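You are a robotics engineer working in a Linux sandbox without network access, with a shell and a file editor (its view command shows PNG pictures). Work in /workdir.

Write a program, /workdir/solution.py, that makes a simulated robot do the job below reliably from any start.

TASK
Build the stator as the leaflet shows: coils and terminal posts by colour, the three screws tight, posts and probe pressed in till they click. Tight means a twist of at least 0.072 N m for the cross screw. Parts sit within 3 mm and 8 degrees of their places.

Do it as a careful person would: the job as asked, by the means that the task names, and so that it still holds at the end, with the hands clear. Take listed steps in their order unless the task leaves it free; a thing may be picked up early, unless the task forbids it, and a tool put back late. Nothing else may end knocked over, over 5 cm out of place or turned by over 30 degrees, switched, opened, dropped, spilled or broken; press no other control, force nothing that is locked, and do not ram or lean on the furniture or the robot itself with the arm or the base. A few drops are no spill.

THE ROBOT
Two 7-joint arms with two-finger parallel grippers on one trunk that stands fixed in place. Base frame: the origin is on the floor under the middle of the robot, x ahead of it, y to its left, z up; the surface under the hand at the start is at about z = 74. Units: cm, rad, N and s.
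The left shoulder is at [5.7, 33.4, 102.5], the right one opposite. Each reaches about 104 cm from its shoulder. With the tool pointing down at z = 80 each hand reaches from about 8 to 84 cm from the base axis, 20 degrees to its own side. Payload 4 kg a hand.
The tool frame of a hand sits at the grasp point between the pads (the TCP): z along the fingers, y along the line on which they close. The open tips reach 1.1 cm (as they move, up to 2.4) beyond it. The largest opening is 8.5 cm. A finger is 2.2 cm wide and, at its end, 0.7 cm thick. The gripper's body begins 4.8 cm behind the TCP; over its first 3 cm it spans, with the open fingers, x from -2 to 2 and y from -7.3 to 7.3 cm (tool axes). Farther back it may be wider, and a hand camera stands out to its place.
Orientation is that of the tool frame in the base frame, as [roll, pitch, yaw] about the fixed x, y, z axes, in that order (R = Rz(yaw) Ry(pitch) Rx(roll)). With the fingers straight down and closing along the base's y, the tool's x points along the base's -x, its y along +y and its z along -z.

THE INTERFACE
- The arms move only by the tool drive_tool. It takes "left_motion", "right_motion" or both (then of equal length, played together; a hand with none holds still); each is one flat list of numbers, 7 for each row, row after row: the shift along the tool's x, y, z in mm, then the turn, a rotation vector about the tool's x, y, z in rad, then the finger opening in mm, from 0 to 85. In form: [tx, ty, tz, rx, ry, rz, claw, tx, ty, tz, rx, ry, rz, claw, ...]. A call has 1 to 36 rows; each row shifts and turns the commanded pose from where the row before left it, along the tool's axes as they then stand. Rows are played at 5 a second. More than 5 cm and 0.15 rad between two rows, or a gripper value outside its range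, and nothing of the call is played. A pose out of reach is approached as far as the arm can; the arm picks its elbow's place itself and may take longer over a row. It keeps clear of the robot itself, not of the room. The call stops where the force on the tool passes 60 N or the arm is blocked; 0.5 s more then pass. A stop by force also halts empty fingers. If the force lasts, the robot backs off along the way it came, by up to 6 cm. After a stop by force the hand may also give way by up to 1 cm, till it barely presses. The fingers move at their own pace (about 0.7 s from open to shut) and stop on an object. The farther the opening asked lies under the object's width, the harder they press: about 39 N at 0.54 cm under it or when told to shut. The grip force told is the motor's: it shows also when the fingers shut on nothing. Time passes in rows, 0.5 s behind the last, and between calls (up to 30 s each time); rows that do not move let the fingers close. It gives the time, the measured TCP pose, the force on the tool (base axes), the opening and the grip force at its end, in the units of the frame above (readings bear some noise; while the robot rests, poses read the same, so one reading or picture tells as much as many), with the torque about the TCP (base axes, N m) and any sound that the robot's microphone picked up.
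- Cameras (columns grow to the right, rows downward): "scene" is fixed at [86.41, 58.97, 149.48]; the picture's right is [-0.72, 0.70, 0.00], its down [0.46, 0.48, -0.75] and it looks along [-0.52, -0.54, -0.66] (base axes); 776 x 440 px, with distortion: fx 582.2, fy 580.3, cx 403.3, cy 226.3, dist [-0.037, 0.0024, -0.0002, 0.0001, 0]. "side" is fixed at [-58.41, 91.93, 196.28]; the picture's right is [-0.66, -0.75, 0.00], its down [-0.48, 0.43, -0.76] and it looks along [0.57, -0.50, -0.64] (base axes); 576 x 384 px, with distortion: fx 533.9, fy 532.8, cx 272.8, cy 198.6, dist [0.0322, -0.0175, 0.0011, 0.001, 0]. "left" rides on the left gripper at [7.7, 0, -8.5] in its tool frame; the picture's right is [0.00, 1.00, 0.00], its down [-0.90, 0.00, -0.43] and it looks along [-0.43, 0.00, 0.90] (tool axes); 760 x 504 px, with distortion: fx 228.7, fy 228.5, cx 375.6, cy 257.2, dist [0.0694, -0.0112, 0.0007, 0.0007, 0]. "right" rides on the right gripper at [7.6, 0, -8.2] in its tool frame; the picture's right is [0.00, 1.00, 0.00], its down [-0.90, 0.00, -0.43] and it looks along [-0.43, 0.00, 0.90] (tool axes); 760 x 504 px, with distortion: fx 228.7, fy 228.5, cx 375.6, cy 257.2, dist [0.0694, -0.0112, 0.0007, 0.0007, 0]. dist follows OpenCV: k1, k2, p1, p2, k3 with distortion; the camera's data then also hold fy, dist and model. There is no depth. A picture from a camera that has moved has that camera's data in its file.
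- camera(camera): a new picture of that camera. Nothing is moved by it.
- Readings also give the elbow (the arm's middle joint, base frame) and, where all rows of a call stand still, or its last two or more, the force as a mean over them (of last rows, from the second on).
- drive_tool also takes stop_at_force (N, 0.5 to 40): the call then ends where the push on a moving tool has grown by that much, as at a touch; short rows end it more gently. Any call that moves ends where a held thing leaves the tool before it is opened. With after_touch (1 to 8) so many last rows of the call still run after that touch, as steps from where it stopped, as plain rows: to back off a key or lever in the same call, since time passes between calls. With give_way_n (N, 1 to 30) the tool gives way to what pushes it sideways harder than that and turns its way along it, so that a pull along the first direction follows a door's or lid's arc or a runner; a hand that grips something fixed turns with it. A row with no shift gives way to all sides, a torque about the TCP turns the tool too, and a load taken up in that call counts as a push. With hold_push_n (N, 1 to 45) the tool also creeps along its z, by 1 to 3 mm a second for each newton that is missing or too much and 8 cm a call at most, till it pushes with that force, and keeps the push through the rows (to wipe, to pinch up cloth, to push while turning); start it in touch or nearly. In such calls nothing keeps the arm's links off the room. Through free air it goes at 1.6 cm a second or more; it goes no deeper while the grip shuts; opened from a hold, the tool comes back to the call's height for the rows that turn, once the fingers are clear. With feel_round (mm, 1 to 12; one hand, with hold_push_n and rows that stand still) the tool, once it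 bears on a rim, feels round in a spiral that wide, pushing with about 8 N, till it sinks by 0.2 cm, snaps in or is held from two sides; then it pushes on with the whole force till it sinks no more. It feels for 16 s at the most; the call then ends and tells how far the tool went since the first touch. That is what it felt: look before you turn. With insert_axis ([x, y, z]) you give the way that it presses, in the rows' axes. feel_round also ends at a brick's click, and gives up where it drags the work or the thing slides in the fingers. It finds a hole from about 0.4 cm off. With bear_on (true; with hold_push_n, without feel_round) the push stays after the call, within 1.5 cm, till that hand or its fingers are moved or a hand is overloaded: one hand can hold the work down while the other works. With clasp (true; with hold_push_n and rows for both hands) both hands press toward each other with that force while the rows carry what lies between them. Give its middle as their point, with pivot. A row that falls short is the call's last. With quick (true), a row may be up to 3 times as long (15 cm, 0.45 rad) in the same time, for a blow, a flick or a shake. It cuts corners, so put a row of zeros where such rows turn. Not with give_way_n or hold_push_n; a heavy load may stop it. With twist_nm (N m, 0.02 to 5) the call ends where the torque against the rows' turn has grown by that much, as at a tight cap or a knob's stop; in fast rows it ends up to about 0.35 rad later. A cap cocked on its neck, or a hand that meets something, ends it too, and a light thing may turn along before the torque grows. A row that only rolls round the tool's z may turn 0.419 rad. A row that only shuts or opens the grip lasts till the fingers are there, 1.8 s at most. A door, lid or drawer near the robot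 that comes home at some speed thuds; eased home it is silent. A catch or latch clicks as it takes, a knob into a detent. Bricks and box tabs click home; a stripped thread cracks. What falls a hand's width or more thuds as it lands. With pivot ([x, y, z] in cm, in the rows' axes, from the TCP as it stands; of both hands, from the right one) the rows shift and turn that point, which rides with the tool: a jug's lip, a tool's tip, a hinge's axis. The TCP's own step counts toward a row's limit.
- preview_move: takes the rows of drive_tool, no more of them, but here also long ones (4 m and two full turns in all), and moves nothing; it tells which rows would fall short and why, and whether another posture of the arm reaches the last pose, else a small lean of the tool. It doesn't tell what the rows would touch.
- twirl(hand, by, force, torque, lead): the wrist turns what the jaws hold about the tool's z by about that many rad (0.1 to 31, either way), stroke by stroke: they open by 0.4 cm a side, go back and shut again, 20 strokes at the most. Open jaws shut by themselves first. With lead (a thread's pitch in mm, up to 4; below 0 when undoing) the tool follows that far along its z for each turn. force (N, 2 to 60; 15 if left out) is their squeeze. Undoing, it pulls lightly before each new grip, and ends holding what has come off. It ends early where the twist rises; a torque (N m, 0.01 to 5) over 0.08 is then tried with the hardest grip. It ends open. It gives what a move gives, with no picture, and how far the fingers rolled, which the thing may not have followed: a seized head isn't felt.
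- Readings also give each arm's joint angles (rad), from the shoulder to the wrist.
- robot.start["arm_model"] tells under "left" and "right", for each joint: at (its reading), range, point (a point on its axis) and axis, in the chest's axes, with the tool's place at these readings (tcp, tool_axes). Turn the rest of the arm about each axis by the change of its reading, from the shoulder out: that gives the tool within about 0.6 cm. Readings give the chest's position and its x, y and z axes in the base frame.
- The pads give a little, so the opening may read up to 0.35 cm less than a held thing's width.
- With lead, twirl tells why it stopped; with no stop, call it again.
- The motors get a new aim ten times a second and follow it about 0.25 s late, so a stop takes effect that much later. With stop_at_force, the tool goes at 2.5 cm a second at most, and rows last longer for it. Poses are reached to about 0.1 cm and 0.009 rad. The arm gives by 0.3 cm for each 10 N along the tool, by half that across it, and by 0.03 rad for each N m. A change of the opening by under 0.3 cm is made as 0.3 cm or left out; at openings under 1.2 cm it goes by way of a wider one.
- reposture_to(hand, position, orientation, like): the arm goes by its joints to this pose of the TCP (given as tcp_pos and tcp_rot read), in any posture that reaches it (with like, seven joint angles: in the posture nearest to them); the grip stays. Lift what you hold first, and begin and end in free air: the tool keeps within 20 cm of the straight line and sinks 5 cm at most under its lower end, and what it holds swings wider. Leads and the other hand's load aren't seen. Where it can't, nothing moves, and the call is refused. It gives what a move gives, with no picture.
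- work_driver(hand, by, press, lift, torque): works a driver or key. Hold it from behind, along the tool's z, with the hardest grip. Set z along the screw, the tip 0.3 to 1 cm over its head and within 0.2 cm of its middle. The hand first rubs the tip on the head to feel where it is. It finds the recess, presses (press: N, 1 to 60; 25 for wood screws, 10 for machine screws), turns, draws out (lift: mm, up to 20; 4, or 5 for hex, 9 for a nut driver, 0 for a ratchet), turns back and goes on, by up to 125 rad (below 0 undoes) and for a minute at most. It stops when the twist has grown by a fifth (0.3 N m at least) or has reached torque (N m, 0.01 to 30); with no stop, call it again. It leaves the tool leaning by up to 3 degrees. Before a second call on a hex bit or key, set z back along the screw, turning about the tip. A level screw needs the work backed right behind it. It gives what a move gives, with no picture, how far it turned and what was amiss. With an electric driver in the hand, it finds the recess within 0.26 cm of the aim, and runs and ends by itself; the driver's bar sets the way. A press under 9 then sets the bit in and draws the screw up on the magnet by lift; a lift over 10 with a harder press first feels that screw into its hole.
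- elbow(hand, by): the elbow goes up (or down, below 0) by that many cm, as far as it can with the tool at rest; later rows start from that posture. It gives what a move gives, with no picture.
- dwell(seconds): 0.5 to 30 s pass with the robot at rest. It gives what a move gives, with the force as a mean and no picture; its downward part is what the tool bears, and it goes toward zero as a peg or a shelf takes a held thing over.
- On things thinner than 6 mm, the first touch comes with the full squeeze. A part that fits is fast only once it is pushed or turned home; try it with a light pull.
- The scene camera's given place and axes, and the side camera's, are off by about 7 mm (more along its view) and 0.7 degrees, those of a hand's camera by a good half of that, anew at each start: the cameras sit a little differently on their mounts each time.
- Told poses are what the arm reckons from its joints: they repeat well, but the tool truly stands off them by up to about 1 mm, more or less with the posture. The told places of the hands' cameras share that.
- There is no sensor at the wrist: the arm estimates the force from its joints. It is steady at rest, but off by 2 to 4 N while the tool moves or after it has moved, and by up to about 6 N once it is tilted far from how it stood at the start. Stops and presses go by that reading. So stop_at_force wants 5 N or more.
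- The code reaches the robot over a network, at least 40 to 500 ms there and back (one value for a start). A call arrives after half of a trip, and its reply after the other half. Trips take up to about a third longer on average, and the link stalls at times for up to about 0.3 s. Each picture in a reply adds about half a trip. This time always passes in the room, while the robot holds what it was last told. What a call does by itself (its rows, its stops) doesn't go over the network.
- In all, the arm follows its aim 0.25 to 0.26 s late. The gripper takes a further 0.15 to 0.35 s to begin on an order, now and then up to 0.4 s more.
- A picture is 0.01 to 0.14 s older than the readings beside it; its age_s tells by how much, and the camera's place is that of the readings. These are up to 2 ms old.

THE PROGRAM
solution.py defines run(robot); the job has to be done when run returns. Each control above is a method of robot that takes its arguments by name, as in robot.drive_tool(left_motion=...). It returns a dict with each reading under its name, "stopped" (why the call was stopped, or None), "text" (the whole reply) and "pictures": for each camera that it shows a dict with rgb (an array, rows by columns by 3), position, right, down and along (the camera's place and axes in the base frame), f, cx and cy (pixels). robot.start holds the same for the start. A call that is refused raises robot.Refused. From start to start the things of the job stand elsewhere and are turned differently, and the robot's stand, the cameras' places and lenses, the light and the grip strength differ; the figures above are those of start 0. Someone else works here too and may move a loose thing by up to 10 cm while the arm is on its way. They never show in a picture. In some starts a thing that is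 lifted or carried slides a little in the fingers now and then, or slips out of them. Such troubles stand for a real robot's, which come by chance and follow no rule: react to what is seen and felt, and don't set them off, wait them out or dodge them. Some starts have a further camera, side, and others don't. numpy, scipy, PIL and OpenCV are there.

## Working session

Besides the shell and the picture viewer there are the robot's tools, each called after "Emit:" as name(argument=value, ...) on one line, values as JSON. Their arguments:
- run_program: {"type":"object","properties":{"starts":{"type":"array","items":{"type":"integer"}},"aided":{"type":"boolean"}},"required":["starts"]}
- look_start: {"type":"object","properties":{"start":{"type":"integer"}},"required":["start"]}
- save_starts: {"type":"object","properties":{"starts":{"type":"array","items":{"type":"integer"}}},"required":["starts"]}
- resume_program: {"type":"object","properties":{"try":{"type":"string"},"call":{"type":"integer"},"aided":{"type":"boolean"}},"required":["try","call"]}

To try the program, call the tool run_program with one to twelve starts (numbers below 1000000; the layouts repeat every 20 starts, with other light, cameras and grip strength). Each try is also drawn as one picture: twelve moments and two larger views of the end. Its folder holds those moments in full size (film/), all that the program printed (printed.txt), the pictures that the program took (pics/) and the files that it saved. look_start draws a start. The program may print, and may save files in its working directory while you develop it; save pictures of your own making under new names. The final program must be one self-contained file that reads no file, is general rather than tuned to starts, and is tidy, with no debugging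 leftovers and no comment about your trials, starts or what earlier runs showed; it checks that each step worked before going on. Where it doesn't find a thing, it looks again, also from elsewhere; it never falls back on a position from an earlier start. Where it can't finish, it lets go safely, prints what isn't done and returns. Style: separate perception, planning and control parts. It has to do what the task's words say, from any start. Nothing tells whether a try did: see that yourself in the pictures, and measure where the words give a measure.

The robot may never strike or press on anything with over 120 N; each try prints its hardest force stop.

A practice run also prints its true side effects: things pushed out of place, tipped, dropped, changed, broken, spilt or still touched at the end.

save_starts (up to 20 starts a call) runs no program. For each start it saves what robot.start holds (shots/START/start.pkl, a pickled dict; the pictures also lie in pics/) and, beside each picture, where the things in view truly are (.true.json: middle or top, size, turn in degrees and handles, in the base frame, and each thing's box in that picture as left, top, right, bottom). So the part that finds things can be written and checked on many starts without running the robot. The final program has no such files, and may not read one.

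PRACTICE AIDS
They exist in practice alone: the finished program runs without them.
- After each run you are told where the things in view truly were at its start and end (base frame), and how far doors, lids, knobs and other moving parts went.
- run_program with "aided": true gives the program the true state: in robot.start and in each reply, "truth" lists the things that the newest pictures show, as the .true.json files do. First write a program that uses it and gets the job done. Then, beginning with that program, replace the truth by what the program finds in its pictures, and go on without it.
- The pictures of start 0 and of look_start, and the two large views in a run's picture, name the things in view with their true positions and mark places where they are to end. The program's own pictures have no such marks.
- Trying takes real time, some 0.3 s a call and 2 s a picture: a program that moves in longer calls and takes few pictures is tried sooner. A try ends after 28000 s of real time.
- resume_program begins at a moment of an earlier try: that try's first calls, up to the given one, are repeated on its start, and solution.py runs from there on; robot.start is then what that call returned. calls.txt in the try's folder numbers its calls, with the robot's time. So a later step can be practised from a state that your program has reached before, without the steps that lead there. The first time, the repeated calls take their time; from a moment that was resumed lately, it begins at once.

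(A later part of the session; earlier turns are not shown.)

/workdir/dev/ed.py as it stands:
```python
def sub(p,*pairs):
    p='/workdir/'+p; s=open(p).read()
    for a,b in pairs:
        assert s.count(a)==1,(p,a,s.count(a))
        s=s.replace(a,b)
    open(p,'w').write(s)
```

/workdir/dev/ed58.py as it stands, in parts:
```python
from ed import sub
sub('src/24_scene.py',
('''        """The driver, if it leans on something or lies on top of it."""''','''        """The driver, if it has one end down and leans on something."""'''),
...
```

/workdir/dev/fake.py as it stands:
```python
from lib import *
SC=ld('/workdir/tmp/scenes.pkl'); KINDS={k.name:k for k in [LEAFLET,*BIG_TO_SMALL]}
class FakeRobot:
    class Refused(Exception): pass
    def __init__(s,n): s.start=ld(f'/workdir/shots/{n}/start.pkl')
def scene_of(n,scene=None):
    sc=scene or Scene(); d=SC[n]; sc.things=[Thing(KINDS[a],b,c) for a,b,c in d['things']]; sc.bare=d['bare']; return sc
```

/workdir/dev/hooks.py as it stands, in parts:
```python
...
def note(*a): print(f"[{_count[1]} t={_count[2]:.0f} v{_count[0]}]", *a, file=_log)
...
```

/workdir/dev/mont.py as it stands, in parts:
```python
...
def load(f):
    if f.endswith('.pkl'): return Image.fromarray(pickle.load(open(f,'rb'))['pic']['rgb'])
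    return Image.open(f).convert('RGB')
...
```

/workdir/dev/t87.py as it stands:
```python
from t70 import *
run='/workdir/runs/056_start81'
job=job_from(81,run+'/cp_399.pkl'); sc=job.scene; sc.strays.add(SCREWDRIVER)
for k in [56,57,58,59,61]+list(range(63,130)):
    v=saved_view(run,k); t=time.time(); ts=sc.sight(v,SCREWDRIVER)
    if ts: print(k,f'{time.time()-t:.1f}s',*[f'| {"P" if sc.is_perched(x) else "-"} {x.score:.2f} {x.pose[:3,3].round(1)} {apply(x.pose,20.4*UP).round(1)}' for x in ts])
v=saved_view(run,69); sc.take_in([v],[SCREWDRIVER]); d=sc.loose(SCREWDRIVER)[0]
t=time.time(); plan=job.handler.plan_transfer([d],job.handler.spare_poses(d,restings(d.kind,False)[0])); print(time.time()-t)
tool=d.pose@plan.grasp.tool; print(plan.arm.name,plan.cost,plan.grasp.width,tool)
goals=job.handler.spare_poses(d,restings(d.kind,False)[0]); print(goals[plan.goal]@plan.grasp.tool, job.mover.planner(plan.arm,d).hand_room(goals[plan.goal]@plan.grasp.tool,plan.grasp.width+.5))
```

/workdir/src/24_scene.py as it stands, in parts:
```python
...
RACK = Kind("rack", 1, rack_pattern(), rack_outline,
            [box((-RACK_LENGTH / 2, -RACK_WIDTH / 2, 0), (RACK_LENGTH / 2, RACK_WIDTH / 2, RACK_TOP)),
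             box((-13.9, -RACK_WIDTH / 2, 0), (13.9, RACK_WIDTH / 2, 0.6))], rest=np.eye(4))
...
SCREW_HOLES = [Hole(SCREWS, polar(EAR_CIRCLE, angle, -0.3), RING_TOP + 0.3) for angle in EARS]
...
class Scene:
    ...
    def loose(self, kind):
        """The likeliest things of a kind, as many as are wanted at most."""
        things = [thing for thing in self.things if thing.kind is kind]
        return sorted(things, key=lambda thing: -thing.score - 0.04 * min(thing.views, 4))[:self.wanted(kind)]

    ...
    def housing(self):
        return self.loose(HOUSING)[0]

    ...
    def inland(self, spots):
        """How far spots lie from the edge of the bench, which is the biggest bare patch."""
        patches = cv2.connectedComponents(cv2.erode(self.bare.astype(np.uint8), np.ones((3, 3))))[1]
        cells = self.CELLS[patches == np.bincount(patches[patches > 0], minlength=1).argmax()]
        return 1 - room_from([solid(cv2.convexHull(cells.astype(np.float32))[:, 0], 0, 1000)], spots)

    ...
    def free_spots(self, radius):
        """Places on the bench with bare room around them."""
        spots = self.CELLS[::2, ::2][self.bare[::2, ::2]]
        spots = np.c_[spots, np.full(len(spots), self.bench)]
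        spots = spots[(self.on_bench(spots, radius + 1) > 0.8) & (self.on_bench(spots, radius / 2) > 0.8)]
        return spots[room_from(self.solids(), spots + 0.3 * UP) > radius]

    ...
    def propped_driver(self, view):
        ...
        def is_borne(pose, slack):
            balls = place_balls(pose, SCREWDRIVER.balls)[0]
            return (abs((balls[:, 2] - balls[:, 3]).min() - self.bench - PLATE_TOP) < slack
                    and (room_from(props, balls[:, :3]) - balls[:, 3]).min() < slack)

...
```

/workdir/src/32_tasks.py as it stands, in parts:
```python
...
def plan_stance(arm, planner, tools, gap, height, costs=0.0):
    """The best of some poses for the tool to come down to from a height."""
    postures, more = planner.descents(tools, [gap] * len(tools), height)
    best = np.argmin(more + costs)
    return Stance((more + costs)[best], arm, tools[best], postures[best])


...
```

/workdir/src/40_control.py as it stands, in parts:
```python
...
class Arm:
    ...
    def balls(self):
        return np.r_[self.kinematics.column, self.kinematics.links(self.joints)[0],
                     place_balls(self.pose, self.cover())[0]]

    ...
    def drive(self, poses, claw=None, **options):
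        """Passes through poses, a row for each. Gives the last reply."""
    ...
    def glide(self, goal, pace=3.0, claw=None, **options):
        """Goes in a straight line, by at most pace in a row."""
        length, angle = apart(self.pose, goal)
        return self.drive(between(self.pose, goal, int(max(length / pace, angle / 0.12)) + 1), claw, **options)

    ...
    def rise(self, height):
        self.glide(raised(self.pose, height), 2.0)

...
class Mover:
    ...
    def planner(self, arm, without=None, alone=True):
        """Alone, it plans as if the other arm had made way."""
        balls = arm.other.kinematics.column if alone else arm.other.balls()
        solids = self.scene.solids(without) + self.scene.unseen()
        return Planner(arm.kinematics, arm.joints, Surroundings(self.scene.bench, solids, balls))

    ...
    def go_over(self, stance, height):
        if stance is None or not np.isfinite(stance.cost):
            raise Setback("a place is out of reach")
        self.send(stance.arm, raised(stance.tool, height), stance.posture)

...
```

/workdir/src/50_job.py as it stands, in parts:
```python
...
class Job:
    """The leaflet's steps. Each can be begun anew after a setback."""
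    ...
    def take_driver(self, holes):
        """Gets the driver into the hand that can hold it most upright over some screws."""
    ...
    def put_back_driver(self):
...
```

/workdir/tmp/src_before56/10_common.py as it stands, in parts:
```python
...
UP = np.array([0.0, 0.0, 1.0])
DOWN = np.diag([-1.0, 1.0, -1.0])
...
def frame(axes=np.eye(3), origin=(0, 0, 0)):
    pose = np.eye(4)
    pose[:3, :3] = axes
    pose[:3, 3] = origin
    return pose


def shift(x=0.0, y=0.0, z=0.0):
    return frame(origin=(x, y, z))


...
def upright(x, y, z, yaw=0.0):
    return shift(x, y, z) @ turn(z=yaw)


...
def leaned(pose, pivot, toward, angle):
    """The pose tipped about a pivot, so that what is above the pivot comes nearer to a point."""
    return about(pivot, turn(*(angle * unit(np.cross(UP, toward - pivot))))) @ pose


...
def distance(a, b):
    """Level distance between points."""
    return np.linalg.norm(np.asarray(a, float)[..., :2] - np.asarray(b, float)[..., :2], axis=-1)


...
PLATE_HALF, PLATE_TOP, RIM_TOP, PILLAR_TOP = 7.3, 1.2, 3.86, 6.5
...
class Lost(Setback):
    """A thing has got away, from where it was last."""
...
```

```bash
cd /workdir/dev; cat > ed59.py <<'E'
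from ed import sub
sub('src/24_scene.py',
('''            return (abs((balls[:, 2] - balls[:, 3]).min() - self.bench - PLATE_TOP) < slack
''','''            return (-slack < balls[:, 2].min() - self.bench < PLATE_TOP + 1 + slack
'''))
E
python ed59.py; OMP_NUM_THREADS=1 python t87.py | grep -v "^[0-9]* [0-9.]*s | - [^P]*$"; W=220 ./lg.sh 56 81 380 440 "changed by as much" | head -70
```

```text
65 3.3s | P 0.76 [38.6 10.5 72.9] [54.7  7.2 85. ]
66 2.3s | - 0.57 [34.2 11.4 74.6] [53.1  3.7 75.8] | - 0.58 [35.1 13.2 75.8] [52.8  3.  77. ] | P 0.78 [36.9 10.2 73.8] [54.8  6.8 83. ]
69 2.8s | - 0.63 [35.  10.2 74.5] [55.4 10.6 75.7] | - 0.64 [35.1  9.6 75.8] [55.5 10.2 77. ] | P 0.83 [37.9 10.4 73.9] [55.3  7.7 84.1]
98 2.6s | - 0.57 [63.7 -0.4 74.5] [44.8  7.2 75.7] | - 0.60 [35.1 12.3 74.6] [52.7  2.1 75.8] | - 0.60 [35.1 12.5 75.7] [53.6  3.9 76.9] | P 0.78 [38.2  9.8 73.7] [55.2  7.5 84.6]
106 2.7s | P 0.72 [38.2  9.9 74. ] [55.3  7.6 84.9]
108 1.1s | P 0.79 [38.7 10.9 73.2] [55.2  7.3 84.7]
115 3.8s | - 0.57 [36.3 16.1 74.6] [50.6  1.6 75.8] | - 0.60 [36.7 16.8 75.8] [51.2  2.5 77. ] | P 0.77 [37.6 13.7 73.8] [54.2  6.2 83. ]
3.2555291652679443
right 0.822280589676283 2.72 [[-0.854  0.155  0.496 47.86 ]
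 [ 0.134  0.988 -0.078  8.85 ]
 [-0.502  0.    -0.865 80.976]
 [ 0.     0.     0.     1.   ]]
[[-0.499  0.866  0.029 47.018]
 [ 0.865  0.5   -0.05  -8.763]
 [-0.058  0.    -0.998 76.347]
 [ 0.     0.     0.     1.   ]] [0.993]
[380 v50] work_driver: the bit has slid off the head | turned: 0.0
[389 v51] bit -0.35 1.0 [ 0.19 -0.11 15.87] 2.88
[392 v52] housing [57.35 10.54 73.99] [-0.03 -0.02]
[395 v52] aim [54.66 16.03 82.58] lean 0.1 [ 0.38 0.54 0.07 1.33 -0.04 1.27 -1.35]
[396 v52] work_driver: None | turned: 13.701
[397 v52] work_driver: the twist has grown | turned: 2.374
[398 v52] work_driver: the twist has grown | turned: 0.087
[399 v52] CHECKPOINT next: tightening screw 2
[407 v53] bit -0.32 1.0 [ 0.69 -0.02 15.53] 2.96
[410 v54] housing [57.41 10.52 74. ] [-0.03 -0.02]
[414 v55] housing [57.39 10.53 74.01] [-0.03 -0.02]
[417 v55] SETBACK tightening screw 2 the left arm finds no way
[429 v55] SETBACK in recovery the handover failed
```

```bash
cd /workdir; W=200 dev/lg.sh 56 81 417 560 "changed by as much" | head -50; sed -n 510,525p runs/056_start81/calls.txt | cut -c1-160; cat dev/hooks.py; cat dev/lg.sh
```

```text
[417 v55] SETBACK tightening screw 2 the left arm finds no way
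[429 v55] SETBACK in recovery the handover failed
[441 v55] SETBACK in recovery the handover failed
[449 v56] searched screwdriver [40. 28. 74.] [(array([36.95, 21.49, 75.17]), (0.74))]
[457 v58] pick screwdriver right [36.95 21.47 75.13] 0.75 [0.05 0. 2.72 0.05] 0
[462 v58] gripped True -0.03 2.84 [0.7 2.4 3.7]
[472 v58] SETBACK tightening screw 2 the handover failed
[480 v58] put down 0.95 [48.08 -6.93 76.12]
[485 v59] searched screwdriver [ 54. -14. 74.] [(array([48.26, -6.87, 75.16]), (0.88))]
[491 v61] pick screwdriver right [48.27 -6.87 75.12] 0.85 [0.04 0. 2.72 0.12] 0
[498 v61] gripped True -0.0 2.88 [1.2 2.7 3.4]
[508 v61] taker gap 2.92 False [-1.2 0.8 -0.2] [-0.6 2.1 1. ]
[518 v62] bit 0.1 0.99 [-0.35 -0.14 16.2 ] 2.92
[519 v62] LOST in reposture_to screwdriver [43.57 13.31 94.65] [2.16, 4.12] | stopped the held thing left the tool; the commanded pose is now the measured one | heard: thud
[519 v62] SETBACK tightening screw 2 the screwdriver has got away
[522 v63] searched screwdriver [40. 14. 74.] [(array([46.22, 7.98, 76.38]), (0.61))]
[529 v65] NOT THERE screwdriver [46.22 7.98 76.38]
[532 v66] searched screwdriver [54. 14. 74.] [(array([43.94, 8.07, 76.4 ]), (0.58))]
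[535 v67] pick screwdriver right [49.18 7.72 75.21] 0.54 [5.59 0.26 2.72 0.05] 0
[538 v68] NOT THERE screwdriver [49.18 7.72 75.21]
[541 v69] searched screwdriver [54. 0. 74.] [(array([45.32, 9.93, 76.38]), (0.64))]
[545 v70] NOT THERE screwdriver [45.32 9.93 76.38]
[547 v71] searched screwdriver [40. 0. 74.] [(array([46.8 , 10.31, 75.21]), (0.63))]
[550 v72] NOT THERE screwdriver [46.8 10.31 75.21]
[552 v73] searched screwdriver [40. 28. 74.] []
[556 v74] searched screwdriver [54. 28. 74.] []
[558 v75] searched screwdriver [68. 14. 74.] []
510 1354.6 s drive_tool
511 1361.7 s reposture_to
512 1362.7 s drive_tool
513 1364.1 s drive_tool
514 1365.1 s drive_tool
515 1366.2 s drive_tool
516 1369.5 s drive_tool
517 1370.8 s drive_tool
518 1371.1 s camera
519 1374.9 s reposture_to
520 1376.3 s drive_tool
521 1379.2 s reposture_to
522 1379.5 s camera
523 1383.7 s reposture_to
524 1383.9 s camera
525 1385.5 s drive_tool


import pickle as _pickle
np.set_printoptions(precision=2, suppress=True, linewidth=200)
_count = [0, 0, 0.0]; _seen = [None]
_log = open("log.txt", "w", buffering=1)
_hops = open("hops.txt", "w", buffering=1)
def note(*a): print(f"[{_count[1]} t={_count[2]:.0f} v{_count[0]}]", *a, file=_log)
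_call = Rig.call
def _logged(self, control, **arguments):
    _before = _count[2], np.abs(getattr(self, arguments["hand"]).joints - arguments["like"]).max() if control == "reposture_to" else 0
    try:
        reply = _call(self, control, **arguments)
    except Refusal as e:
        note(f"   {control} REFUSED {str(e)[:24]}", arguments.get("hand"), np.array(arguments.get("like", [])), *[a.joints for a in self.arms])
        raise
    except Lost as e:
        _count[1] += 1; note("   LOST in", control, e.thing.kind.name, e.thing.middle, [a.gap for a in self.arms], "|", _seen[0]["stopped"], "|", " ".join(l for l in _seen[0]["text"].splitlines() if "heard" in l))
        raise
    _count[1] += 1; _count[2] = reply.get("clock") or _count[2]
    self.last = reply
    if control == "reposture_to":
        a = getattr(self, arguments["hand"])
        print(_count[1], round(_count[2] - _before[0], 1), round(_before[1], 2), round(np.abs(a.joints - arguments["like"]).max(), 2), a.load and a.load.kind.name, a.pose[:3, 3], file=_hops)
    extra = [l for l in reply["text"].splitlines() if l.strip() and not re.match(r"(clock|stops so far|left_|right_|chest|(left|right) joints allow)", l)]
    extra = [l for l in extra if not reply["stopped"] or reply["stopped"] not in l]
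    if control != "camera" and (reply["stopped"] or extra):
        note(f"   {control}: {str(reply['stopped']).split('; the commanded')[0]} | {' '.join(extra)[:420]}")
    return reply
Rig.call = _logged
_update = Arm.update
def _forces(self, reply):
    _update(self, reply); _seen[0] = reply
    if f"{self.name}_ft_force" in reply: self.force = np.array(reply[f"{self.name}_ft_force"], float)
Arm.update = _forces
_look = Arm.look
def _saving(self):
    view = _look(self)
    _count[0] += 1
    r = self.rig.last
    pic = dict(r["pictures"][self.name])
    pic["rgb"] = cv2.imencode(".png", pic["rgb"])[1]
    hands = [(view.tool, view.gap), (self.other.pose, self.other.gap)]
    _pickle.dump(dict(pic=pic, hands=hands, error=self.mount.error.copy(), gains=self.mount.gains, truth=r.get("truth"), arm=self.name, joints=[a.joints for a in self.rig.arms], call=_count[1]), open(f"v{_count[0]:03d}.pkl", "wb"))
    return view
Arm.look = _saving
_KINDS = {k.name: k for k in [LEAFLET, *BIG_TO_SMALL]}
_STATE = None
def _plain(t): return t and {**t.__dict__, "kind": t.kind.name}
def _thing(d): return d and Thing(**{**d, "kind": _KINDS[d["kind"]]})
_HOLES = SCREW_HOLES + CLICK_HOLES
def note_truth(rig, thing):
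    ts = [t for t in rig.last.get("truth") or [] if thing.kind.name.split()[-1] in t["name"] and distance(t["centre"], thing.middle) < 3]
    if ts:
        t = min(ts, key=lambda t: np.linalg.norm(t["centre"] - thing.middle))
        note("   truth", t["name"], np.array(t["centre"]) - thing.middle, "tilt", t["tilt"])
def checkpoint(job, steps=()):
    sc, h = job.scene, job.handler
    m = h.meeting and {**h.meeting.__dict__, **{k: {**getattr(h.meeting, k).__dict__} for k in ("waist", "level", "above")}}
    for k in ("level", "above") if m else (): m[k]["arm"] = m[k]["arm"].name
    state = dict(things=[_plain(t) for t in sc.things], fitted=[_plain(t) for t in sc.fitted], bare=np.packbits(sc.bare), bench=sc.bench, count=_count[:],
                 arms=[dict(error=a.mount.error, gains=a.mount.gains, readings=a.mount.readings[-8:], load=_plain(a.load), claw=a.claw) for a in job.rig.arms],
                 left=len(steps), pegs={_HOLES.index(k): sc.fitted.index(v) for k, v in job.pegs.items()}, turned={_HOLES.index(k): v for k, v in job.turned.items()},
                 homes={k.name: v for k, v in h.homes.items()}, meeting=m)
    _pickle.dump(state, open(f"cp_{_count[1]}.pkl", "wb"))
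    note("CHECKPOINT next:", steps[0][0] if steps else "-")
def restore(job, steps):
    if not _STATE: return steps
    import base64, zlib
    state = _pickle.loads(zlib.decompress(base64.b64decode(_STATE))); sc = job.scene
    sc.things, sc.fitted = [[_thing(d) for d in state[k]] for k in ("things", "fitted")]
    sc.bare = np.unpackbits(state["bare"])[:sc.bare.size].reshape(sc.bare.shape).astype(bool); sc.bench = state["bench"]; sc.surveyed = True
    _count[1:] = state["count"][1:]
    for a, d in zip(job.rig.arms, state["arms"]):
        a.mount.error, a.mount.gains, a.mount.readings, a.load, a.claw = d["error"], d["gains"], d["readings"], _thing(d["load"]), d["claw"]
    job.pegs = {_HOLES[k]: sc.fitted[v] for k, v in state.get("pegs", {}).items()}
    job.turned.update({_HOLES[k]: v for k, v in state.get("turned", {}).items()})
    job.handler.homes = {_KINDS[k]: v for k, v in state.get("homes", {}).items()}
    m = state.get("meeting")
    if m:
        for k in ("level", "above"): m[k] = Stance(**{**m[k], "arm": getattr(job.rig, m[k]["arm"])})
        job.handler.meeting = Meeting(m["pose"], Grasp(**m["waist"]), m["level"], m["above"])
    return steps[len(steps) - state.get("left", len(steps) - len(sc.fitted) - 1):]
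#!/bin/bash
# lg.sh run start from to : compact log between call numbers
awk -v a=$3 -v b=$4 '{n=substr($1,2)+0; if(n>=a&&n<=b) print}' /workdir/runs/0$1_start$2/log.txt | grep -v -E "${5:-XXXX}" | sed -E 's/np\.float64//g; s/ +/ /g; s/t=[0-9]+ //; s/drive_tool: //; s/\((left|right) hand\): //; s/the push on the tool has grown by/push+/' | cut -c1-${W:-150}
```

```bash
cd /workdir; ls dev/exp; cat dev/exp/e16.py; cat dev/build.py; cat dev/dry.py | head -40
```

```text
base.py
e1.py
e10.py
e11.py
e12.py
e13.py
e14.py
e15.py
e16.py
e17.py
e18.py
e19.py
e2.py
e20.py
e21.py
e3.py
e4.py
e5.py
e6.py
e7.py
e8.py
e9.py

_hop, _rng = Arm.hop, []
def _dropping(self, joints, goal=None, halvings=4):
    if not _rng: _rng.append(np.random.default_rng(int(abs(self.rig.robot.start["left_tcp_pos"][0] * 1000) + self.rig.robot.start["pictures"]["left"]["f"] * 100)))
    rng = _rng[0]
    if self.load and halvings == 4 and rng.random() < 0.05:
        part = rng.uniform(0, 0.85)
        if part > 0.15: _hop(self, self.joints + part * (joints - self.joints))
        tools = self.kinematics.forward(np.linspace(self.joints, joints, 30))[2]
        way = unit(tools[1, :3, 3] - tools[0, :3, 3]) * rng.uniform(0.3, 1.5)
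        way = way * min(1, np.linalg.norm(tools[-1, :3, 3] - tools[0, :3, 3]) / 6)
        note("TEST DROP", self.load.kind.name, self.held.middle)
        self.drive([shift(*way * k) @ self.pose for k in (1, 2, 3, 4)], self.gap + 1.5)
        self.grip(self.claw)
    return _hop(self, joints, goal, halvings)
Arm.hop = _dropping
"""build.py dev [extra.py ...] [cp=runs/X/cp_N.pkl] | final: writes solution.py"""
import sys,glob,base64,zlib
mode=sys.argv[1]
files=sorted(glob.glob('/workdir/src/*.py'))
if mode=='dev': files+=['/workdir/dev/hooks.py']+[a for a in sys.argv[2:] if a.endswith('.py')]
text=''.join(open(f).read() for f in files)
for a in sys.argv[2:]:
    if a.startswith('cp='): text+='_STATE = %r\n'%base64.b64encode(zlib.compress(open(a[3:],'rb').read()))
if mode=='final':
    import re
    text=''.join(l for l in text.splitlines(True) if not re.match(r'\s*(note\(|note_truth\(|checkpoint\(|steps = restore\()',l))
compile(text,'solution.py','exec')
open('/workdir/solution.py','w').write(text)
print(len(text.splitlines()),'lines')
"""Kinematic dry run of the whole job on surveyed layouts (no pictures, no physics): dry.py layouts..."""
from fake import *
import lib
LOG=[]
def _note(*a):
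    if a[0] in ('pick','SETBACK','put down','aim','SETBACK in recovery'): LOG.append(a)
lib.note=_note; lib.note_truth=lambda *a:None
class Kin(FakeRobot):
    def __init__(s,n):
        super().__init__(n); s.t=0
    def bind(s,rig): s.rig=rig; s.state={a.name:[a.pose.copy(),a.joints.copy(),a.gap] for a in rig.arms}
    def reply(s,**k):
        r=dict(stopped=None,text='',**k)
        for n,(p,q,g) in s.state.items():
            with warnings.catch_warnings():
                warnings.simplefilter('ignore'); e=Rotation.from_matrix(p[:3,:3]).as_euler('xyz')
            r.update({n+'_tcp_pos':p[:3,3],n+'_tcp_rot':e,n+'_joint angles':q,n+'_ft_force':[0,0,0],n+'_finger_gap':g})
        return r
    def drive_tool(s,left_motion=None,right_motion=None,**o):
        n='left' if left_motion else 'right'; st=s.state[n]; arm=getattr(s.rig,n)
        for row in np.reshape(left_motion or right_motion,(-1,7)):
            assert np.linalg.norm(row[:3])<=50 and np.linalg.norm(row[3:6])<=.15
            st[0]=st[0]@shift(*row[:3]/10)@turn(*row[3:6]); q,ok=arm.kinematics.solve(st[0],st[1],8); st[1]=q[0]; s.t+=.2
            if not ok[0]: LOG.append(('SHORT',n,st[0][:3,3].round()))
        if not arm.load: st[2]=row[6]/10
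        s.t+=.7
        if 'give_way_n' in o: s.rig.clicks+=1
        return s.reply()
    def reposture_to(s,hand,position,orientation,like):
        st=s.state[hand]; s.t+=1.1+2.8*np.abs(st[1]-like).max(); st[0]=frame(Rotation.from_euler('xyz',orientation).as_matrix(),position); st[1]=np.array(like); return s.reply()
    def work_driver(s,**k): s.t+=80; r=s.reply(turned=20); r['stopped']='twist'; return r
def close_on(self,g): w=g.width; self.claw=max(w-.8,0); self.gap=self.rig.robot.state[self.name][2]=w; return True
def touch(self,tool,first,last,up=None): self.glide(tool,1.0); self.rig.robot.t+=4; return 0.0
Arm.close_on=close_on; Arm.touch=touch
Arm.force=0
class V:
    def behind(s,x): return s
Arm.look=lambda s:V()
Lookout.confirm=lambda s,v,t:True; Lookout.check_load=lambda s,a,v:None; lib.Job.lower_peg=staticmethod(lambda a,t,d:(a.glide(t),True)[1]); Lookout.check_housing=lambda s,a,v:None; Lookout.check_seat=lambda s,*a:None; Lookout.review_housing=lambda s:None
def follow(s,t): s.scene.things.append(Thing(t.kind,upright(*t.middle[:2],74,1.0)@t.kind.rest))
```

```bash
cd /workdir; cat > dev/exp/e22.py <<'E'

_rng = []
def _topple(job, flag):
    if flag: return job.put_back_driver()
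    flag.append(1)
    if not _rng: _rng.append(np.random.default_rng(int(job.rig.robot.start["pictures"]["left"]["f"] * 1000)))
    rng, sc = _rng[0], job.scene
    arm = job.take_driver(SCREW_HOLES)
    tip = arm.load.pose[:3, 3]
    spots = sc.free_spots(2.5)
    for _ in range(40):
        target = sc.housing.middle if rng.random() < 0.75 else sc.loose(RACK)[0].middle
        d = distance(spots, target)
        ok = spots[(d > 7) & (d < 20) & (sc.inland(spots) > 12)]
        if not len(ok): continue
        spot = ok[rng.integers(len(ok))] + 0.8 * UP
        aim = target + np.r_[rng.uniform(-3, 3, 2), 0]
        tools = [leaned(upright(*spot, yaw) @ frame(DOWN) @ shift(*-tip), spot, aim, 0.3) for yaw in np.arange(12) * np.pi / 6]
        stance = plan_stance(arm, job.mover.planner(arm), tools, 7.0, 8)
        if np.isfinite(stance.cost): break
    job.mover.go_over(stance, 8)
    arm.glide(stance.tool, 1.5, stop_at_force=9)
    note("TEST DROP", spot, target)
    thing, arm.load = arm.held, None
    arm.drive([arm.pose] * 4, 7.0)
    arm.rise(8)
    raise Lost(thing)
def _steps(self):
    return [("finding the parts", self.lookout.survey), ("ring", self.fit_ring)] + [(f"topple {k}", partial(_topple, self, [])) for k in range(3)]
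Job.steps = _steps
PATIENCE = 500.0
E
python dev/build.py dev dev/exp/e22.py; cd dev; OMP_NUM_THREADS=1 timeout 560 python dry.py 6 12 2>&1 | tail -12
```

```text
3216 lines
6 sim 1287 cpu 70 ok redCL redCL lowCL lowCL lueCL lueCL ringL crewR crewR (down) crewR crewR DRVR <6> <6> <0> (down) luePR redPR lowPR robeR
12 sim 1223 cpu 81 ok redCL redCL lowCL lowCL lueCL lueCL ringL crewR crewR crewR DRVR <0> <0> <0> (down) luePR redPR lowPR robeR
```

Emit:
run_program(starts=[0,1,2,3,4,5,8,9], aided=true)

```text
start 0: the program ran to its end; ended at 617 s after 274 calls; force stops 0; side effects: none; picture: runs/057_start0/film.png
truly, at the start (base frame, cm): stator housing middle [41.1, 1.2, 77.3], turned -26.0 degrees; red stator coil middle [33.6, 17.3, 77.1], turned 15.0 degrees; yellow stator coil middle [57.7, 25.6, 77.1], turned -81.0 degrees; blue stator coil middle [33.5, 44.4, 77.1], turned 132.0 degrees; red stator coil middle [48.4, 30.8, 77.1], turned 9.0 degrees; yellow stator coil middle [42.5, 20.5, 77.1], turned -7.0 degrees; blue stator coil middle [33.8, 27.3, 77.1], turned 22.0 degrees; connection ring middle [32.1, -24.6, 74.9], turned -97.0 degrees; cross screw middle [39.9, -12.3, 74.3], turned 153.0 degrees; cross screw middle [61.2, -3.8, 74.3], turned -24.0 degrees; cross screw middle [59.2, -7.5, 74.4], turned 104.0 degrees; red terminal post middle [53.0, -31.6, 76.1], turned -90.0 degrees; yellow terminal post middle [53.0, -35.2, 76.1], turned -90.0 degrees; blue terminal post middle [56.1, -16.5, 74.7], turned 87.0 degrees; temperature probe middle [57.9, -25.8, 74.7], turned 16.0 degrees; leaflet middle [77.1, -10.8, 87.3], turned -82.0 degrees
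truly, at the end (base frame, cm): stator housing middle [41.1, 1.2, 77.3], turned -26.0 degrees; red stator coil middle [33.6, 17.3, 77.1], turned 16.0 degrees; yellow stator coil middle [57.7, 25.6, 77.1], turned -81.0 degrees; blue stator coil middle [33.5, 44.4, 77.1], turned 132.0 degrees; red stator coil middle [48.4, 30.8, 77.1], turned 9.0 degrees; yellow stator coil middle [42.5, 20.6, 77.1], turned -10.0 degrees; blue stator coil middle [33.8, 27.3, 77.1], turned 22.0 degrees; connection ring middle [40.4, 0.4, 81.5], turned -26.0 degrees; cross screw middle [37.3, -14.2, 74.3], turned 144.0 degrees; cross screw middle [61.2, -3.8, 74.3], turned -24.0 degrees; cross screw middle [59.1, -7.5, 74.3], turned 160.0 degrees; red terminal post middle [53.0, -31.6, 76.1], turned -90.0 degrees; yellow terminal post middle [53.0, -35.2, 76.1], turned -90.0 degrees; blue terminal post middle [56.1, -16.5, 74.7], turned 87.0 degrees; temperature probe middle [57.9, -25.8, 74.7], turned 16.0 degrees; cross screwdriver middle [36.5, -41.2, 74.8], turned -17.0 degrees
topple 0: the screwdriver has got away
topple 1: the screwdriver has got away
topple 2: the screwdriver has got away
The stator is built.

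start 1: the program ran to its end; ended at 614 s after 270 calls; force stops 0; side effects: none; picture: runs/057_start1/film.png
truly, at the start (base frame, cm): stator housing middle [57.5, 10.5, 77.3], turned 82.0 degrees; red stator coil middle [37.7, 19.1, 77.1], turned 167.0 degrees; yellow stator coil middle [67.7, 33.3, 77.1], turned -82.0 degrees; blue stator coil middle [39.4, 36.8, 77.1], turned 17.0 degrees; red stator coil middle [65.8, 40.9, 77.1], turned 110.0 degrees; yellow stator coil middle [56.0, 25.1, 77.1], turned -18.0 degrees; blue stator coil middle [51.1, 31.7, 77.1], turned 61.0 degrees; connection ring middle [41.8, -8.2, 74.9], turned 16.0 degrees; cross screw middle [57.1, -10.6, 74.4], turned -111.0 degrees; cross screw middle [57.5, -17.2, 74.3], turned -54.0 degrees; cross screw middle [69.6, -24.9, 74.3], turned 50.0 degrees; red terminal post middle [63.0, -30.2, 76.1], turned -139.0 degrees; yellow terminal post middle [75.5, -25.0, 74.7], turned 152.0 degrees; blue terminal post middle [68.0, -31.6, 74.7], turned 118.0 degrees; temperature probe middle [55.2, -36.3, 74.7], turned 60.0 degrees; cross screwdriver middle [47.8, -27.3, 75.5], turned -1.0 degrees
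truly, at the end (base frame, cm): stator housing middle [57.5, 10.5, 77.3], turned 82.0 degrees; red stator coil middle [37.6, 19.1, 77.1], turned 167.0 degrees; yellow stator coil middle [67.7, 33.3, 77.1], turned -82.0 degrees; blue stator coil middle [39.4, 36.8, 77.1], turned 17.0 degrees; red stator coil middle [65.8, 40.9, 77.1], turned 110.0 degrees; yellow stator coil middle [55.9, 25.2, 77.1], turned -22.0 degrees; blue stator coil middle [51.1, 31.7, 77.1], turned 61.0 degrees; connection ring middle [58.7, 10.2, 81.5], turned 83.0 degrees; cross screw middle [57.1, -10.6, 74.4], turned -111.0 degrees; cross screw middle [57.5, -17.2, 74.3], turned -54.0 degrees; cross screw middle [69.6, -24.9, 74.3], turned 50.0 degrees; red terminal post middle [63.0, -30.2, 76.1], turned -139.0 degrees; yellow terminal post middle [75.5, -25.0, 74.7], turned 152.0 degrees; blue terminal post middle [68.0, -31.6, 74.7], turned 118.0 degrees; temperature probe middle [55.2, -36.3, 74.7], turned 60.0 degrees; cross screwdriver middle [49.0, -26.9, 75.3], turned 3.0 degrees
topple 0: the screwdriver has got away
topple 1: the screwdriver has got away
topple 2: the screwdriver has got away
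topple 2: the right arm finds no way
The stator is built.

start 2: the program ran to its end; ended at 736 s after 211 calls; force stops 0; side effects: none; picture: runs/057_start2/film.png
truly, at the start (base frame, cm): stator housing middle [58.1, 13.2, 77.3], turned 52.0 degrees; red stator coil middle [34.9, 8.4, 77.1], turned 18.0 degrees; yellow stator coil middle [55.1, 31.2, 77.1], turned 124.0 degrees; blue stator coil middle [33.1, 26.6, 77.1], turned -19.0 degrees; red stator coil middle [50.7, 39.2, 77.1], turned -38.0 degrees; yellow stator coil middle [43.4, 26.2, 77.1], turned 154.0 degrees; blue stator coil middle [32.5, 37.1, 77.1], turned -10.0 degrees; connection ring middle [43.0, -15.0, 74.9], turned 8.0 degrees; cross screw middle [63.8, 0.3, 74.3], turned 172.0 degrees; cross screw middle [52.7, -0.6, 74.3], turned 13.0 degrees; cross screw middle [67.6, -11.4, 74.3], turned 71.0 degrees; red terminal post middle [68.8, -16.9, 74.7], turned -3.0 degrees; yellow terminal post middle [52.9, -14.7, 74.7], turned 159.0 degrees; blue terminal post middle [62.9, -16.7, 74.7], turned 149.0 degrees; temperature probe middle [69.3, -27.8, 74.7], turned -88.0 degrees; cross screwdriver middle [41.0, -30.3, 75.5], turned 19.0 degrees
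truly, at the end (base frame, cm): stator housing middle [58.1, 13.2, 77.3], turned 52.0 degrees; red stator coil middle [34.9, 8.4, 77.1], turned 18.0 degrees; yellow stator coil middle [55.1, 31.2, 77.1], turned 124.0 degrees; blue stator coil middle [33.1, 26.6, 77.1], turned -19.0 degrees; red stator coil middle [50.7, 39.2, 77.1], turned -38.0 degrees; yellow stator coil middle [43.4, 26.2, 77.1], turned 154.0 degrees; blue stator coil middle [32.5, 37.1, 77.1], turned -10.0 degrees; connection ring middle [58.8, 13.1, 81.5], turned 56.0 degrees; cross screw middle [63.8, 0.3, 74.3], turned 172.0 degrees; cross screw middle [52.7, -0.6, 74.3], turned 13.0 degrees; cross screw middle [67.6, -11.4, 74.3], turned 71.0 degrees; red terminal post middle [68.8, -16.9, 74.7], turned -3.0 degrees; yellow terminal post middle [52.9, -14.7, 74.7], turned 159.0 degrees; blue terminal post middle [62.9, -16.7, 74.7], turned 149.0 degrees; temperature probe middle [69.3, -27.8, 74.7], turned -88.0 degrees
topple 0: the screwdriver has got away
topple 0: no screwdriver is to be had
Not done: topple 0, topple 1, topple 2

start 3: the program ran to its end; ended at 486 s after 198 calls; force stops 0; side effects: none; picture: runs/057_start3/film.png
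truly, at the start (base frame, cm): stator housing middle [42.0, -9.0, 77.3], turned -144.0 degrees; red stator coil middle [37.7, 6.1, 77.1], turned -89.0 degrees; yellow stator coil middle [51.1, 12.2, 77.1], turned 91.0 degrees; blue stator coil middle [39.3, 29.0, 77.1], turned 16.0 degrees; red stator coil middle [53.0, 37.6, 77.1], turned -47.0 degrees; yellow stator coil middle [61.9, -0.8, 77.1], turned 97.0 degrees; blue stator coil middle [39.4, 14.3, 77.1], turned -110.0 degrees; connection ring middle [39.8, -28.0, 74.9], turned 166.0 degrees; cross screw middle [61.6, -9.0, 74.3], turned 47.0 degrees; cross screw middle [66.2, -25.2, 74.3], turned 9.0 degrees; cross screw middle [70.3, -25.1, 74.4], turned -124.0 degrees; red terminal post middle [78.3, -25.3, 74.7], turned -142.0 degrees; yellow terminal post middle [60.6, -46.1, 74.7], turned -52.0 degrees; blue terminal post middle [71.1, -19.9, 74.7], turned -54.0 degrees; temperature probe middle [52.5, -56.9, 74.7], turned -120.0 degrees; cross screwdriver middle [43.1, -42.0, 75.5], turned 5.0 degrees
truly, at the end (base frame, cm): stator housing middle [42.0, -9.0, 77.3], turned -144.0 degrees; red stator coil middle [37.7, 6.1, 77.1], turned -89.0 degrees; yellow stator coil middle [51.1, 12.2, 77.1], turned 91.0 degrees; blue stator coil middle [39.3, 29.0, 77.1], turned 16.0 degrees; red stator coil middle [53.0, 37.6, 77.1], turned -47.0 degrees; yellow stator coil middle [61.9, -0.8, 77.1], turned 97.0 degrees; blue stator coil middle [39.4, 14.3, 77.1], turned -110.0 degrees; connection ring middle [40.9, -7.7, 81.5], turned -144.0 degrees; cross screw middle [66.2, -25.2, 74.3], turned 9.0 degrees; cross screw middle [70.3, -25.1, 74.4], turned -124.0 degrees; red terminal post middle [78.3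, -25.3, 74.7], turned -142.0 degrees; yellow terminal post middle [60.6, -46.1, 74.7], turned -52.0 degrees; blue terminal post middle [71.1, -19.9, 74.7], turned -54.0 degrees; temperature probe middle [52.5, -56.9, 74.7], turned -120.0 degrees; cross screwdriver middle [44.3, -42.2, 75.5], turned 4.0 degrees
topple 0: the screwdriver has got away
topple 1: the screwdriver has got away
topple 2: the screwdriver has got away
The stator is built.

start 4: the program ran to its end; ended at 719 s after 247 calls; force stops 0; side effects: none; picture: runs/057_start4/film.png
truly, at the start (base frame, cm): stator housing middle [34.0, 9.2, 77.3], turned 179.0 degrees; red stator coil middle [38.6, 28.3, 77.1], turned 100.0 degrees; yellow stator coil middle [52.5, 20.2, 77.1], turned 53.0 degrees; blue stator coil middle [34.3, 35.7, 77.1], turned 140.0 degrees; red stator coil middle [49.4, 34.7, 77.1], turned -53.0 degrees; yellow stator coil middle [50.7, 12.4, 77.1], turned -73.0 degrees; blue stator coil middle [27.9, 23.2, 77.1], turned 156.0 degrees; connection ring middle [31.3, -20.8, 74.9], turned 10.0 degrees; cross screw middle [45.9, 0.3, 74.3], turned 18.0 degrees; cross screw middle [48.8, 1.4, 74.3], turned -111.0 degrees; cross screw middle [53.1, -23.3, 74.3], turned -134.0 degrees; red terminal post middle [59.8, -24.3, 74.7], turned -73.0 degrees; yellow terminal post middle [41.5, -22.1, 74.7], turned -96.0 degrees; blue terminal post middle [59.2, -19.2, 74.7], turned -87.0 degrees; temperature probe middle [61.2, -34.0, 74.7], turned -58.0 degrees; leaflet middle [72.7, 8.6, 87.3], turned -96.0 degrees
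truly, at the end (base frame, cm): stator housing middle [34.0, 9.2, 77.3], turned 179.0 degrees; red stator coil middle [38.6, 28.3, 77.1], turned 100.0 degrees; yellow stator coil middle [52.5, 20.2, 77.1], turned 53.0 degrees; blue stator coil middle [34.3, 35.7, 77.1], turned 140.0 degrees; red stator coil middle [49.4, 34.7, 77.1], turned -53.0 degrees; yellow stator coil middle [50.7, 12.4, 77.1], turned -73.0 degrees; blue stator coil middle [27.9, 23.2, 77.1], turned 156.0 degrees; connection ring middle [34.1, 10.0, 81.5], turned 179.0 degrees; cross screw middle [45.9, 0.3, 74.3], turned 18.0 degrees; cross screw middle [48.8, 1.4, 74.3], turned -111.0 degrees; cross screw middle [53.1, -23.3, 74.3], turned -134.0 degrees; red terminal post middle [59.8, -24.3, 74.7], turned -73.0 degrees; yellow terminal post middle [41.5, -22.1, 74.7], turned -96.0 degrees; blue terminal post middle [59.2, -19.2, 74.7], turned -87.0 degrees; temperature probe middle [61.2, -34.0, 74.7], turned -58.0 degrees
topple 0: the screwdriver has got away
topple 0: the screwdriver isn't back in its place
topple 0: no screwdriver is to be had
Not done: topple 0, topple 1, topple 2

start 5: the program ran to its end; ended at 586 s after 241 calls; force stops 0; side effects: none; picture: runs/057_start5/film.png
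truly, at the start (base frame, cm): stator housing middle [56.9, 2.3, 77.3], turned 29.0 degrees; red stator coil middle [57.0, 19.0, 77.1], turned -44.0 degrees; yellow stator coil middle [49.6, 25.1, 77.1], turned -163.0 degrees; blue stator coil middle [48.6, 48.9, 77.1], turned -6.0 degrees; red stator coil middle [55.1, 31.8, 77.1], turned -13.0 degrees; yellow stator coil middle [74.1, 16.4, 77.1], turned 114.0 degrees; blue stator coil middle [51.0, 38.3, 77.1], turned 108.0 degrees; connection ring middle [52.5, -18.8, 74.9], turned 10.0 degrees; cross screw middle [70.1, 3.5, 74.3], turned -8.0 degrees; cross screw middle [70.8, -5.4, 74.3], turned 178.0 degrees; cross screw middle [81.4, -17.2, 74.4], turned 174.0 degrees; red terminal post middle [82.5, -21.8, 74.7], turned 19.0 degrees; yellow terminal post middle [74.5, -26.4, 74.7], turned 104.0 degrees; blue terminal post middle [62.5, -17.6, 74.7], turned 35.0 degrees; temperature probe middle [83.0, -32.3, 74.7], turned -19.0 degrees; cross screwdriver middle [52.2, -34.7, 75.5], turned 1.0 degrees
truly, at the end (base frame, cm): stator housing middle [56.9, 2.3, 77.3], turned 29.0 degrees; red stator coil middle [57.0, 19.0, 77.1], turned -44.0 degrees; yellow stator coil middle [49.6, 25.1, 77.1], turned -163.0 degrees; blue stator coil middle [48.6, 48.9, 77.1], turned -6.0 degrees; red stator coil middle [55.1, 31.8, 77.1], turned -13.0 degrees; yellow stator coil middle [74.1, 16.4, 77.1], turned 114.0 degrees; blue stator coil middle [51.0, 38.3, 77.1], turned 108.0 degrees; connection ring middle [57.8, 1.5, 81.5], turned 32.0 degrees; cross screw middle [74.3, 3.4, 74.3], turned -18.0 degrees; cross screw middle [72.7, -5.1, 74.3], turned 44.0 degrees; cross screw middle [81.4, -17.2, 74.4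], turned 174.0 degrees; red terminal post middle [82.5, -21.8, 74.7], turned 19.0 degrees; yellow terminal post middle [74.5, -26.4, 74.7], turned 104.0 degrees; blue terminal post middle [62.5, -17.6, 74.7], turned 35.0 degrees; temperature probe middle [83.0, -32.3, 74.7], turned -19.0 degrees; cross screwdriver middle [53.4, -34.9, 75.5], turned -1.0 degrees
topple 0: the screwdriver has got away
topple 1: the screwdriver has got away
topple 2: the screwdriver has got away
The stator is built.

start 8: the program ran to its end; ended at 1025 s after 326 calls; force stops 0; side effects: none; picture: runs/057_start8/film.png
truly, at the start (base frame, cm): stator housing middle [42.6, 3.7, 77.3], turned 180.0 degrees; red stator coil middle [33.2, 16.4, 77.1], turned 84.0 degrees; yellow stator coil middle [41.6, 28.2, 77.1], turned 142.0 degrees; blue stator coil middle [28.3, 41.5, 77.1], turned -82.0 degrees; red stator coil middle [39.3, 35.1, 77.1], turned -66.0 degrees; yellow stator coil middle [42.0, 20.1, 77.1], turned 167.0 degrees; blue stator coil middle [32.1, 31.2, 77.1], turned 165.0 degrees; connection ring middle [35.3, -16.6, 74.9], turned 81.0 degrees; cross screw middle [60.7, -16.7, 74.3], turned -131.0 degrees; cross screw middle [53.8, -4.2, 74.3], turned -2.0 degrees; cross screw middle [44.9, -14.2, 74.3], turned -70.0 degrees; red terminal post middle [67.2, -27.5, 74.7], turned -93.0 degrees; yellow terminal post middle [48.5, -30.9, 74.7], turned -95.0 degrees; blue terminal post middle [58.9, -23.3, 74.7], turned 22.0 degrees; temperature probe middle [56.2, -44.9, 74.7], turned 16.0 degrees; cross screwdriver middle [35.4, -29.5, 75.5], turned 7.0 degrees
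truly, at the end (base frame, cm): stator housing middle [42.6, 3.7, 77.3], turned 180.0 degrees; red stator coil middle [33.2, 16.4, 77.1], turned 84.0 degrees; yellow stator coil middle [41.6, 28.2, 77.1], turned 142.0 degrees; blue stator coil middle [28.3, 41.5, 77.1], turned -82.0 degrees; red stator coil middle [39.3, 35.1, 77.1], turned -66.0 degrees; yellow stator coil middle [42.3, 20.5, 77.1], turned 167.0 degrees; blue stator coil middle [32.1, 31.2, 77.1], turned 165.0 degrees; connection ring middle [42.3, 3.7, 81.5], turned -179.0 degrees; cross screw middle [60.7, -16.7, 74.3], turned -131.0 degrees; cross screw middle [56.9, -6.8, 74.3], turned -146.0 degrees; cross screw middle [45.3, -14.5, 74.3], turned -83.0 degrees; red terminal post middle [67.2, -27.5, 74.7], turned -93.0 degrees; yellow terminal post middle [48.5, -30.9, 74.7], turned -95.0 degrees; blue terminal post middle [58.9, -23.3, 74.7], turned 22.0 degrees; temperature probe middle [56.2, -44.9, 74.7], turned 16.0 degrees; cross screwdriver middle [35.7, -28.3, 75.5], turned 6.0 degrees
topple 0: the screwdriver has got away
topple 1: the screwdriver has got away
topple 2: the screwdriver has got away
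The stator is built.

start 9: the program ran to its end; ended at 710 s after 222 calls; force stops 0; side effects: none; picture: runs/057_start9/film.png
truly, at the start (base frame, cm): stator housing middle [41.6, 5.4, 77.3], turned -152.0 degrees; red stator coil middle [28.9, 19.9, 77.1], turned -28.0 degrees; yellow stator coil middle [49.6, 26.5, 77.1], turned 104.0 degrees; blue stator coil middle [38.9, 37.9, 77.1], turned 179.0 degrees; red stator coil middle [57.5, 28.5, 77.1], turned -81.0 degrees; yellow stator coil middle [47.1, 19.3, 77.1], turned -147.0 degrees; blue stator coil middle [35.7, 31.0, 77.1], turned -33.0 degrees; connection ring middle [33.8, -13.1, 74.9], turned -83.0 degrees; cross screw middle [67.4, -10.3, 74.3], turned 26.0 degrees; cross screw middle [59.6, -6.6, 74.3], turned -75.0 degrees; cross screw middle [56.4, -18.2, 74.3], turned 37.0 degrees; red terminal post middle [66.5, -32.5, 74.7], turned 23.0 degrees; yellow terminal post middle [66.4, -14.6, 74.7], turned -123.0 degrees; blue terminal post middle [73.1, -10.8, 74.7], turned 127.0 degrees; temperature probe middle [39.8, -38.4, 74.7], turned -129.0 degrees; leaflet middle [72.4, 15.8, 87.3], turned -91.0 degrees
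truly, at the end (base frame, cm): stator housing middle [41.6, 5.4, 77.3], turned -152.0 degrees; red stator coil middle [28.9, 19.9, 77.1], turned -28.0 degrees; yellow stator coil middle [49.6, 26.5, 77.1], turned 104.0 degrees; blue stator coil middle [38.9, 37.9, 77.1], turned 179.0 degrees; red stator coil middle [57.5, 28.5, 77.1], turned -81.0 degrees; yellow stator coil middle [47.1, 19.3, 77.1], turned -147.0 degrees; blue stator coil middle [35.7, 31.0, 77.1], turned -33.0 degrees; connection ring middle [41.2, 6.2, 81.5], turned -152.0 degrees; cross screw middle [67.4, -10.3, 74.3], turned 26.0 degrees; cross screw middle [59.6, -6.6, 74.3], turned -75.0 degrees; cross screw middle [56.4, -18.2, 74.3], turned 37.0 degrees; red terminal post middle [66.5, -32.5, 74.7], turned 23.0 degrees; yellow terminal post middle [66.4, -14.6, 74.7], turned -123.0 degrees; blue terminal post middle [73.1, -10.8, 74.7], turned 127.0 degrees; temperature probe middle [39.8, -38.4, 74.7], turned -129.0 degrees
topple 0: the screwdriver has got away
topple 0: no screwdriver is to be had
Not done: topple 0, topple 1, topple 2
```

```bash
cd /workdir; for s in 2 4 9; do echo == $s; ls runs/057_start$s | wc -l; W=170 dev/lg.sh 57 $s 70 260 "changed by as much|\[\]$" | grep -A22 "TEST DROP" | head -26; done
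```

```text
== 2
75
[92 v18] TEST DROP [48. 3. 74.79] [58.12 13.38 74.05]
[94 v18] SETBACK topple 0 the screwdriver has got away
[97 v19] searched screwdriver [54. 0. 73.99] [(array([52.52, 8.48, 80.44]), (0.72))]
[111 v26] searched screwdriver [68. 0. 73.99] [(array([47.44, 12.8 , 75.2 ]), (0.61))]
[117 v29] searched screwdriver [40. 28. 73.99] [(array([56.36, 1.37, 75.13]), (0.56))]
[124 v32] searched screwdriver [ 68. -14. 73.99] [(array([51.94, 7.89, 80.21]), (0.78))]
[126 v33] driver home 39.18 2.33
[129 v34] NOT THERE screwdriver [51.88 7.33 79.37]
[192 v59] searched screwdriver [54. 0. 73.99] [(array([52.02, 9.8 , 76.39]), (0.6))]
[194 v60] driver home 40.11 1.91
[198 v61] NOT THERE screwdriver [52.25 8.19 81.98]
[206 v64] SETBACK topple 0 no screwdriver is to be had
== 4
92
[94 v18] TEST DROP [38. -9. 74.82] [34.09 9.08 74.07]
[96 v18] SETBACK topple 0 the screwdriver has got away
[99 v19] searched screwdriver [40. 0. 74.02] [(array([37.62, -2.58, 76.35]), (0.54))]
[105 v22] searched screwdriver [ 40. -14. 74.02] [(array([37.1 , 0.79, 75.23]), (0.56))]
[109 v24] searched screwdriver [26. 0. 74.02] [(array([38.19, -1.18, 79.38]), (0.75))]
[111 v25] driver home 31.24 1.47
[114 v26] NOT THERE screwdriver [38.11 -1.28 79.04]
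[118 v28] searched screwdriver [54. 0. 74.02] [(array([37.95, -1.19, 79.38]), (0.81))]
[120 v29] driver home 30.07 1.47
[124 v30] NOT THERE screwdriver [37.73 -2.39 76.35]
[148 v40] searched screwdriver [26. 28. 74.02] [(array([58.46, 18.72, 75.22]), (0.55))]
[182 v55] searched screwdriver [54. 14. 74.02] [(array([38.27, -1.51, 79.32]), (0.78))]
[184 v56] driver home 31.28 1.47
[187 v57] NOT THERE screwdriver [38.06 -1.22 78.86]
[187 v57] SETBACK topple 0 the screwdriver isn't back in its place
[210 v67] searched screwdriver [ 54. -56. 74.02] [(array([ 41.34, -23.63, 75.22]), (0.68))]
[222 v73] searched screwdriver [ 40. -14. 74.02] [(array([37.26, 0.63, 75.23]), (0.56))]
[226 v75] searched screwdriver [26. 0. 74.02] [(array([40.84, -1.95, 75.15]), (0.59))]
[228 v76] driver home 31.26 1.47
[232 v77] NOT THERE screwdriver [38.03 -1.24 79.09]
[236 v79] searched screwdriver [54. 0. 74.02] [(array([37.98, -1.12, 79.43]), (0.81))]
[238 v80] driver home 30.14 1.44
[243 v81] NOT THERE screwdriver [37.94 -2.37 76.34]
== 9
86
[89 v18] TEST DROP [42. -7. 74.79] [41.69 5.45 74.02]
[91 v18] SETBACK topple 0 the screwdriver has got away
[102 v23] searched screwdriver [26. 0. 73.99] [(array([45.04, -0.99, 76.41]), (0.71))]
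[106 v25] driver home 29.93 1.42
[109 v26] NOT THERE screwdriver [39.63 1.18 80.26]
[121 v32] searched screwdriver [68. 0. 73.99] [(array([31.79, 1.52, 75.2 ]), (0.55))]
[125 v34] searched screwdriver [26. 28. 73.99] [(array([47.28, -9.81, 76.41]), (0.72))]
[218 v75] SETBACK topple 0 no screwdriver is to be had
```

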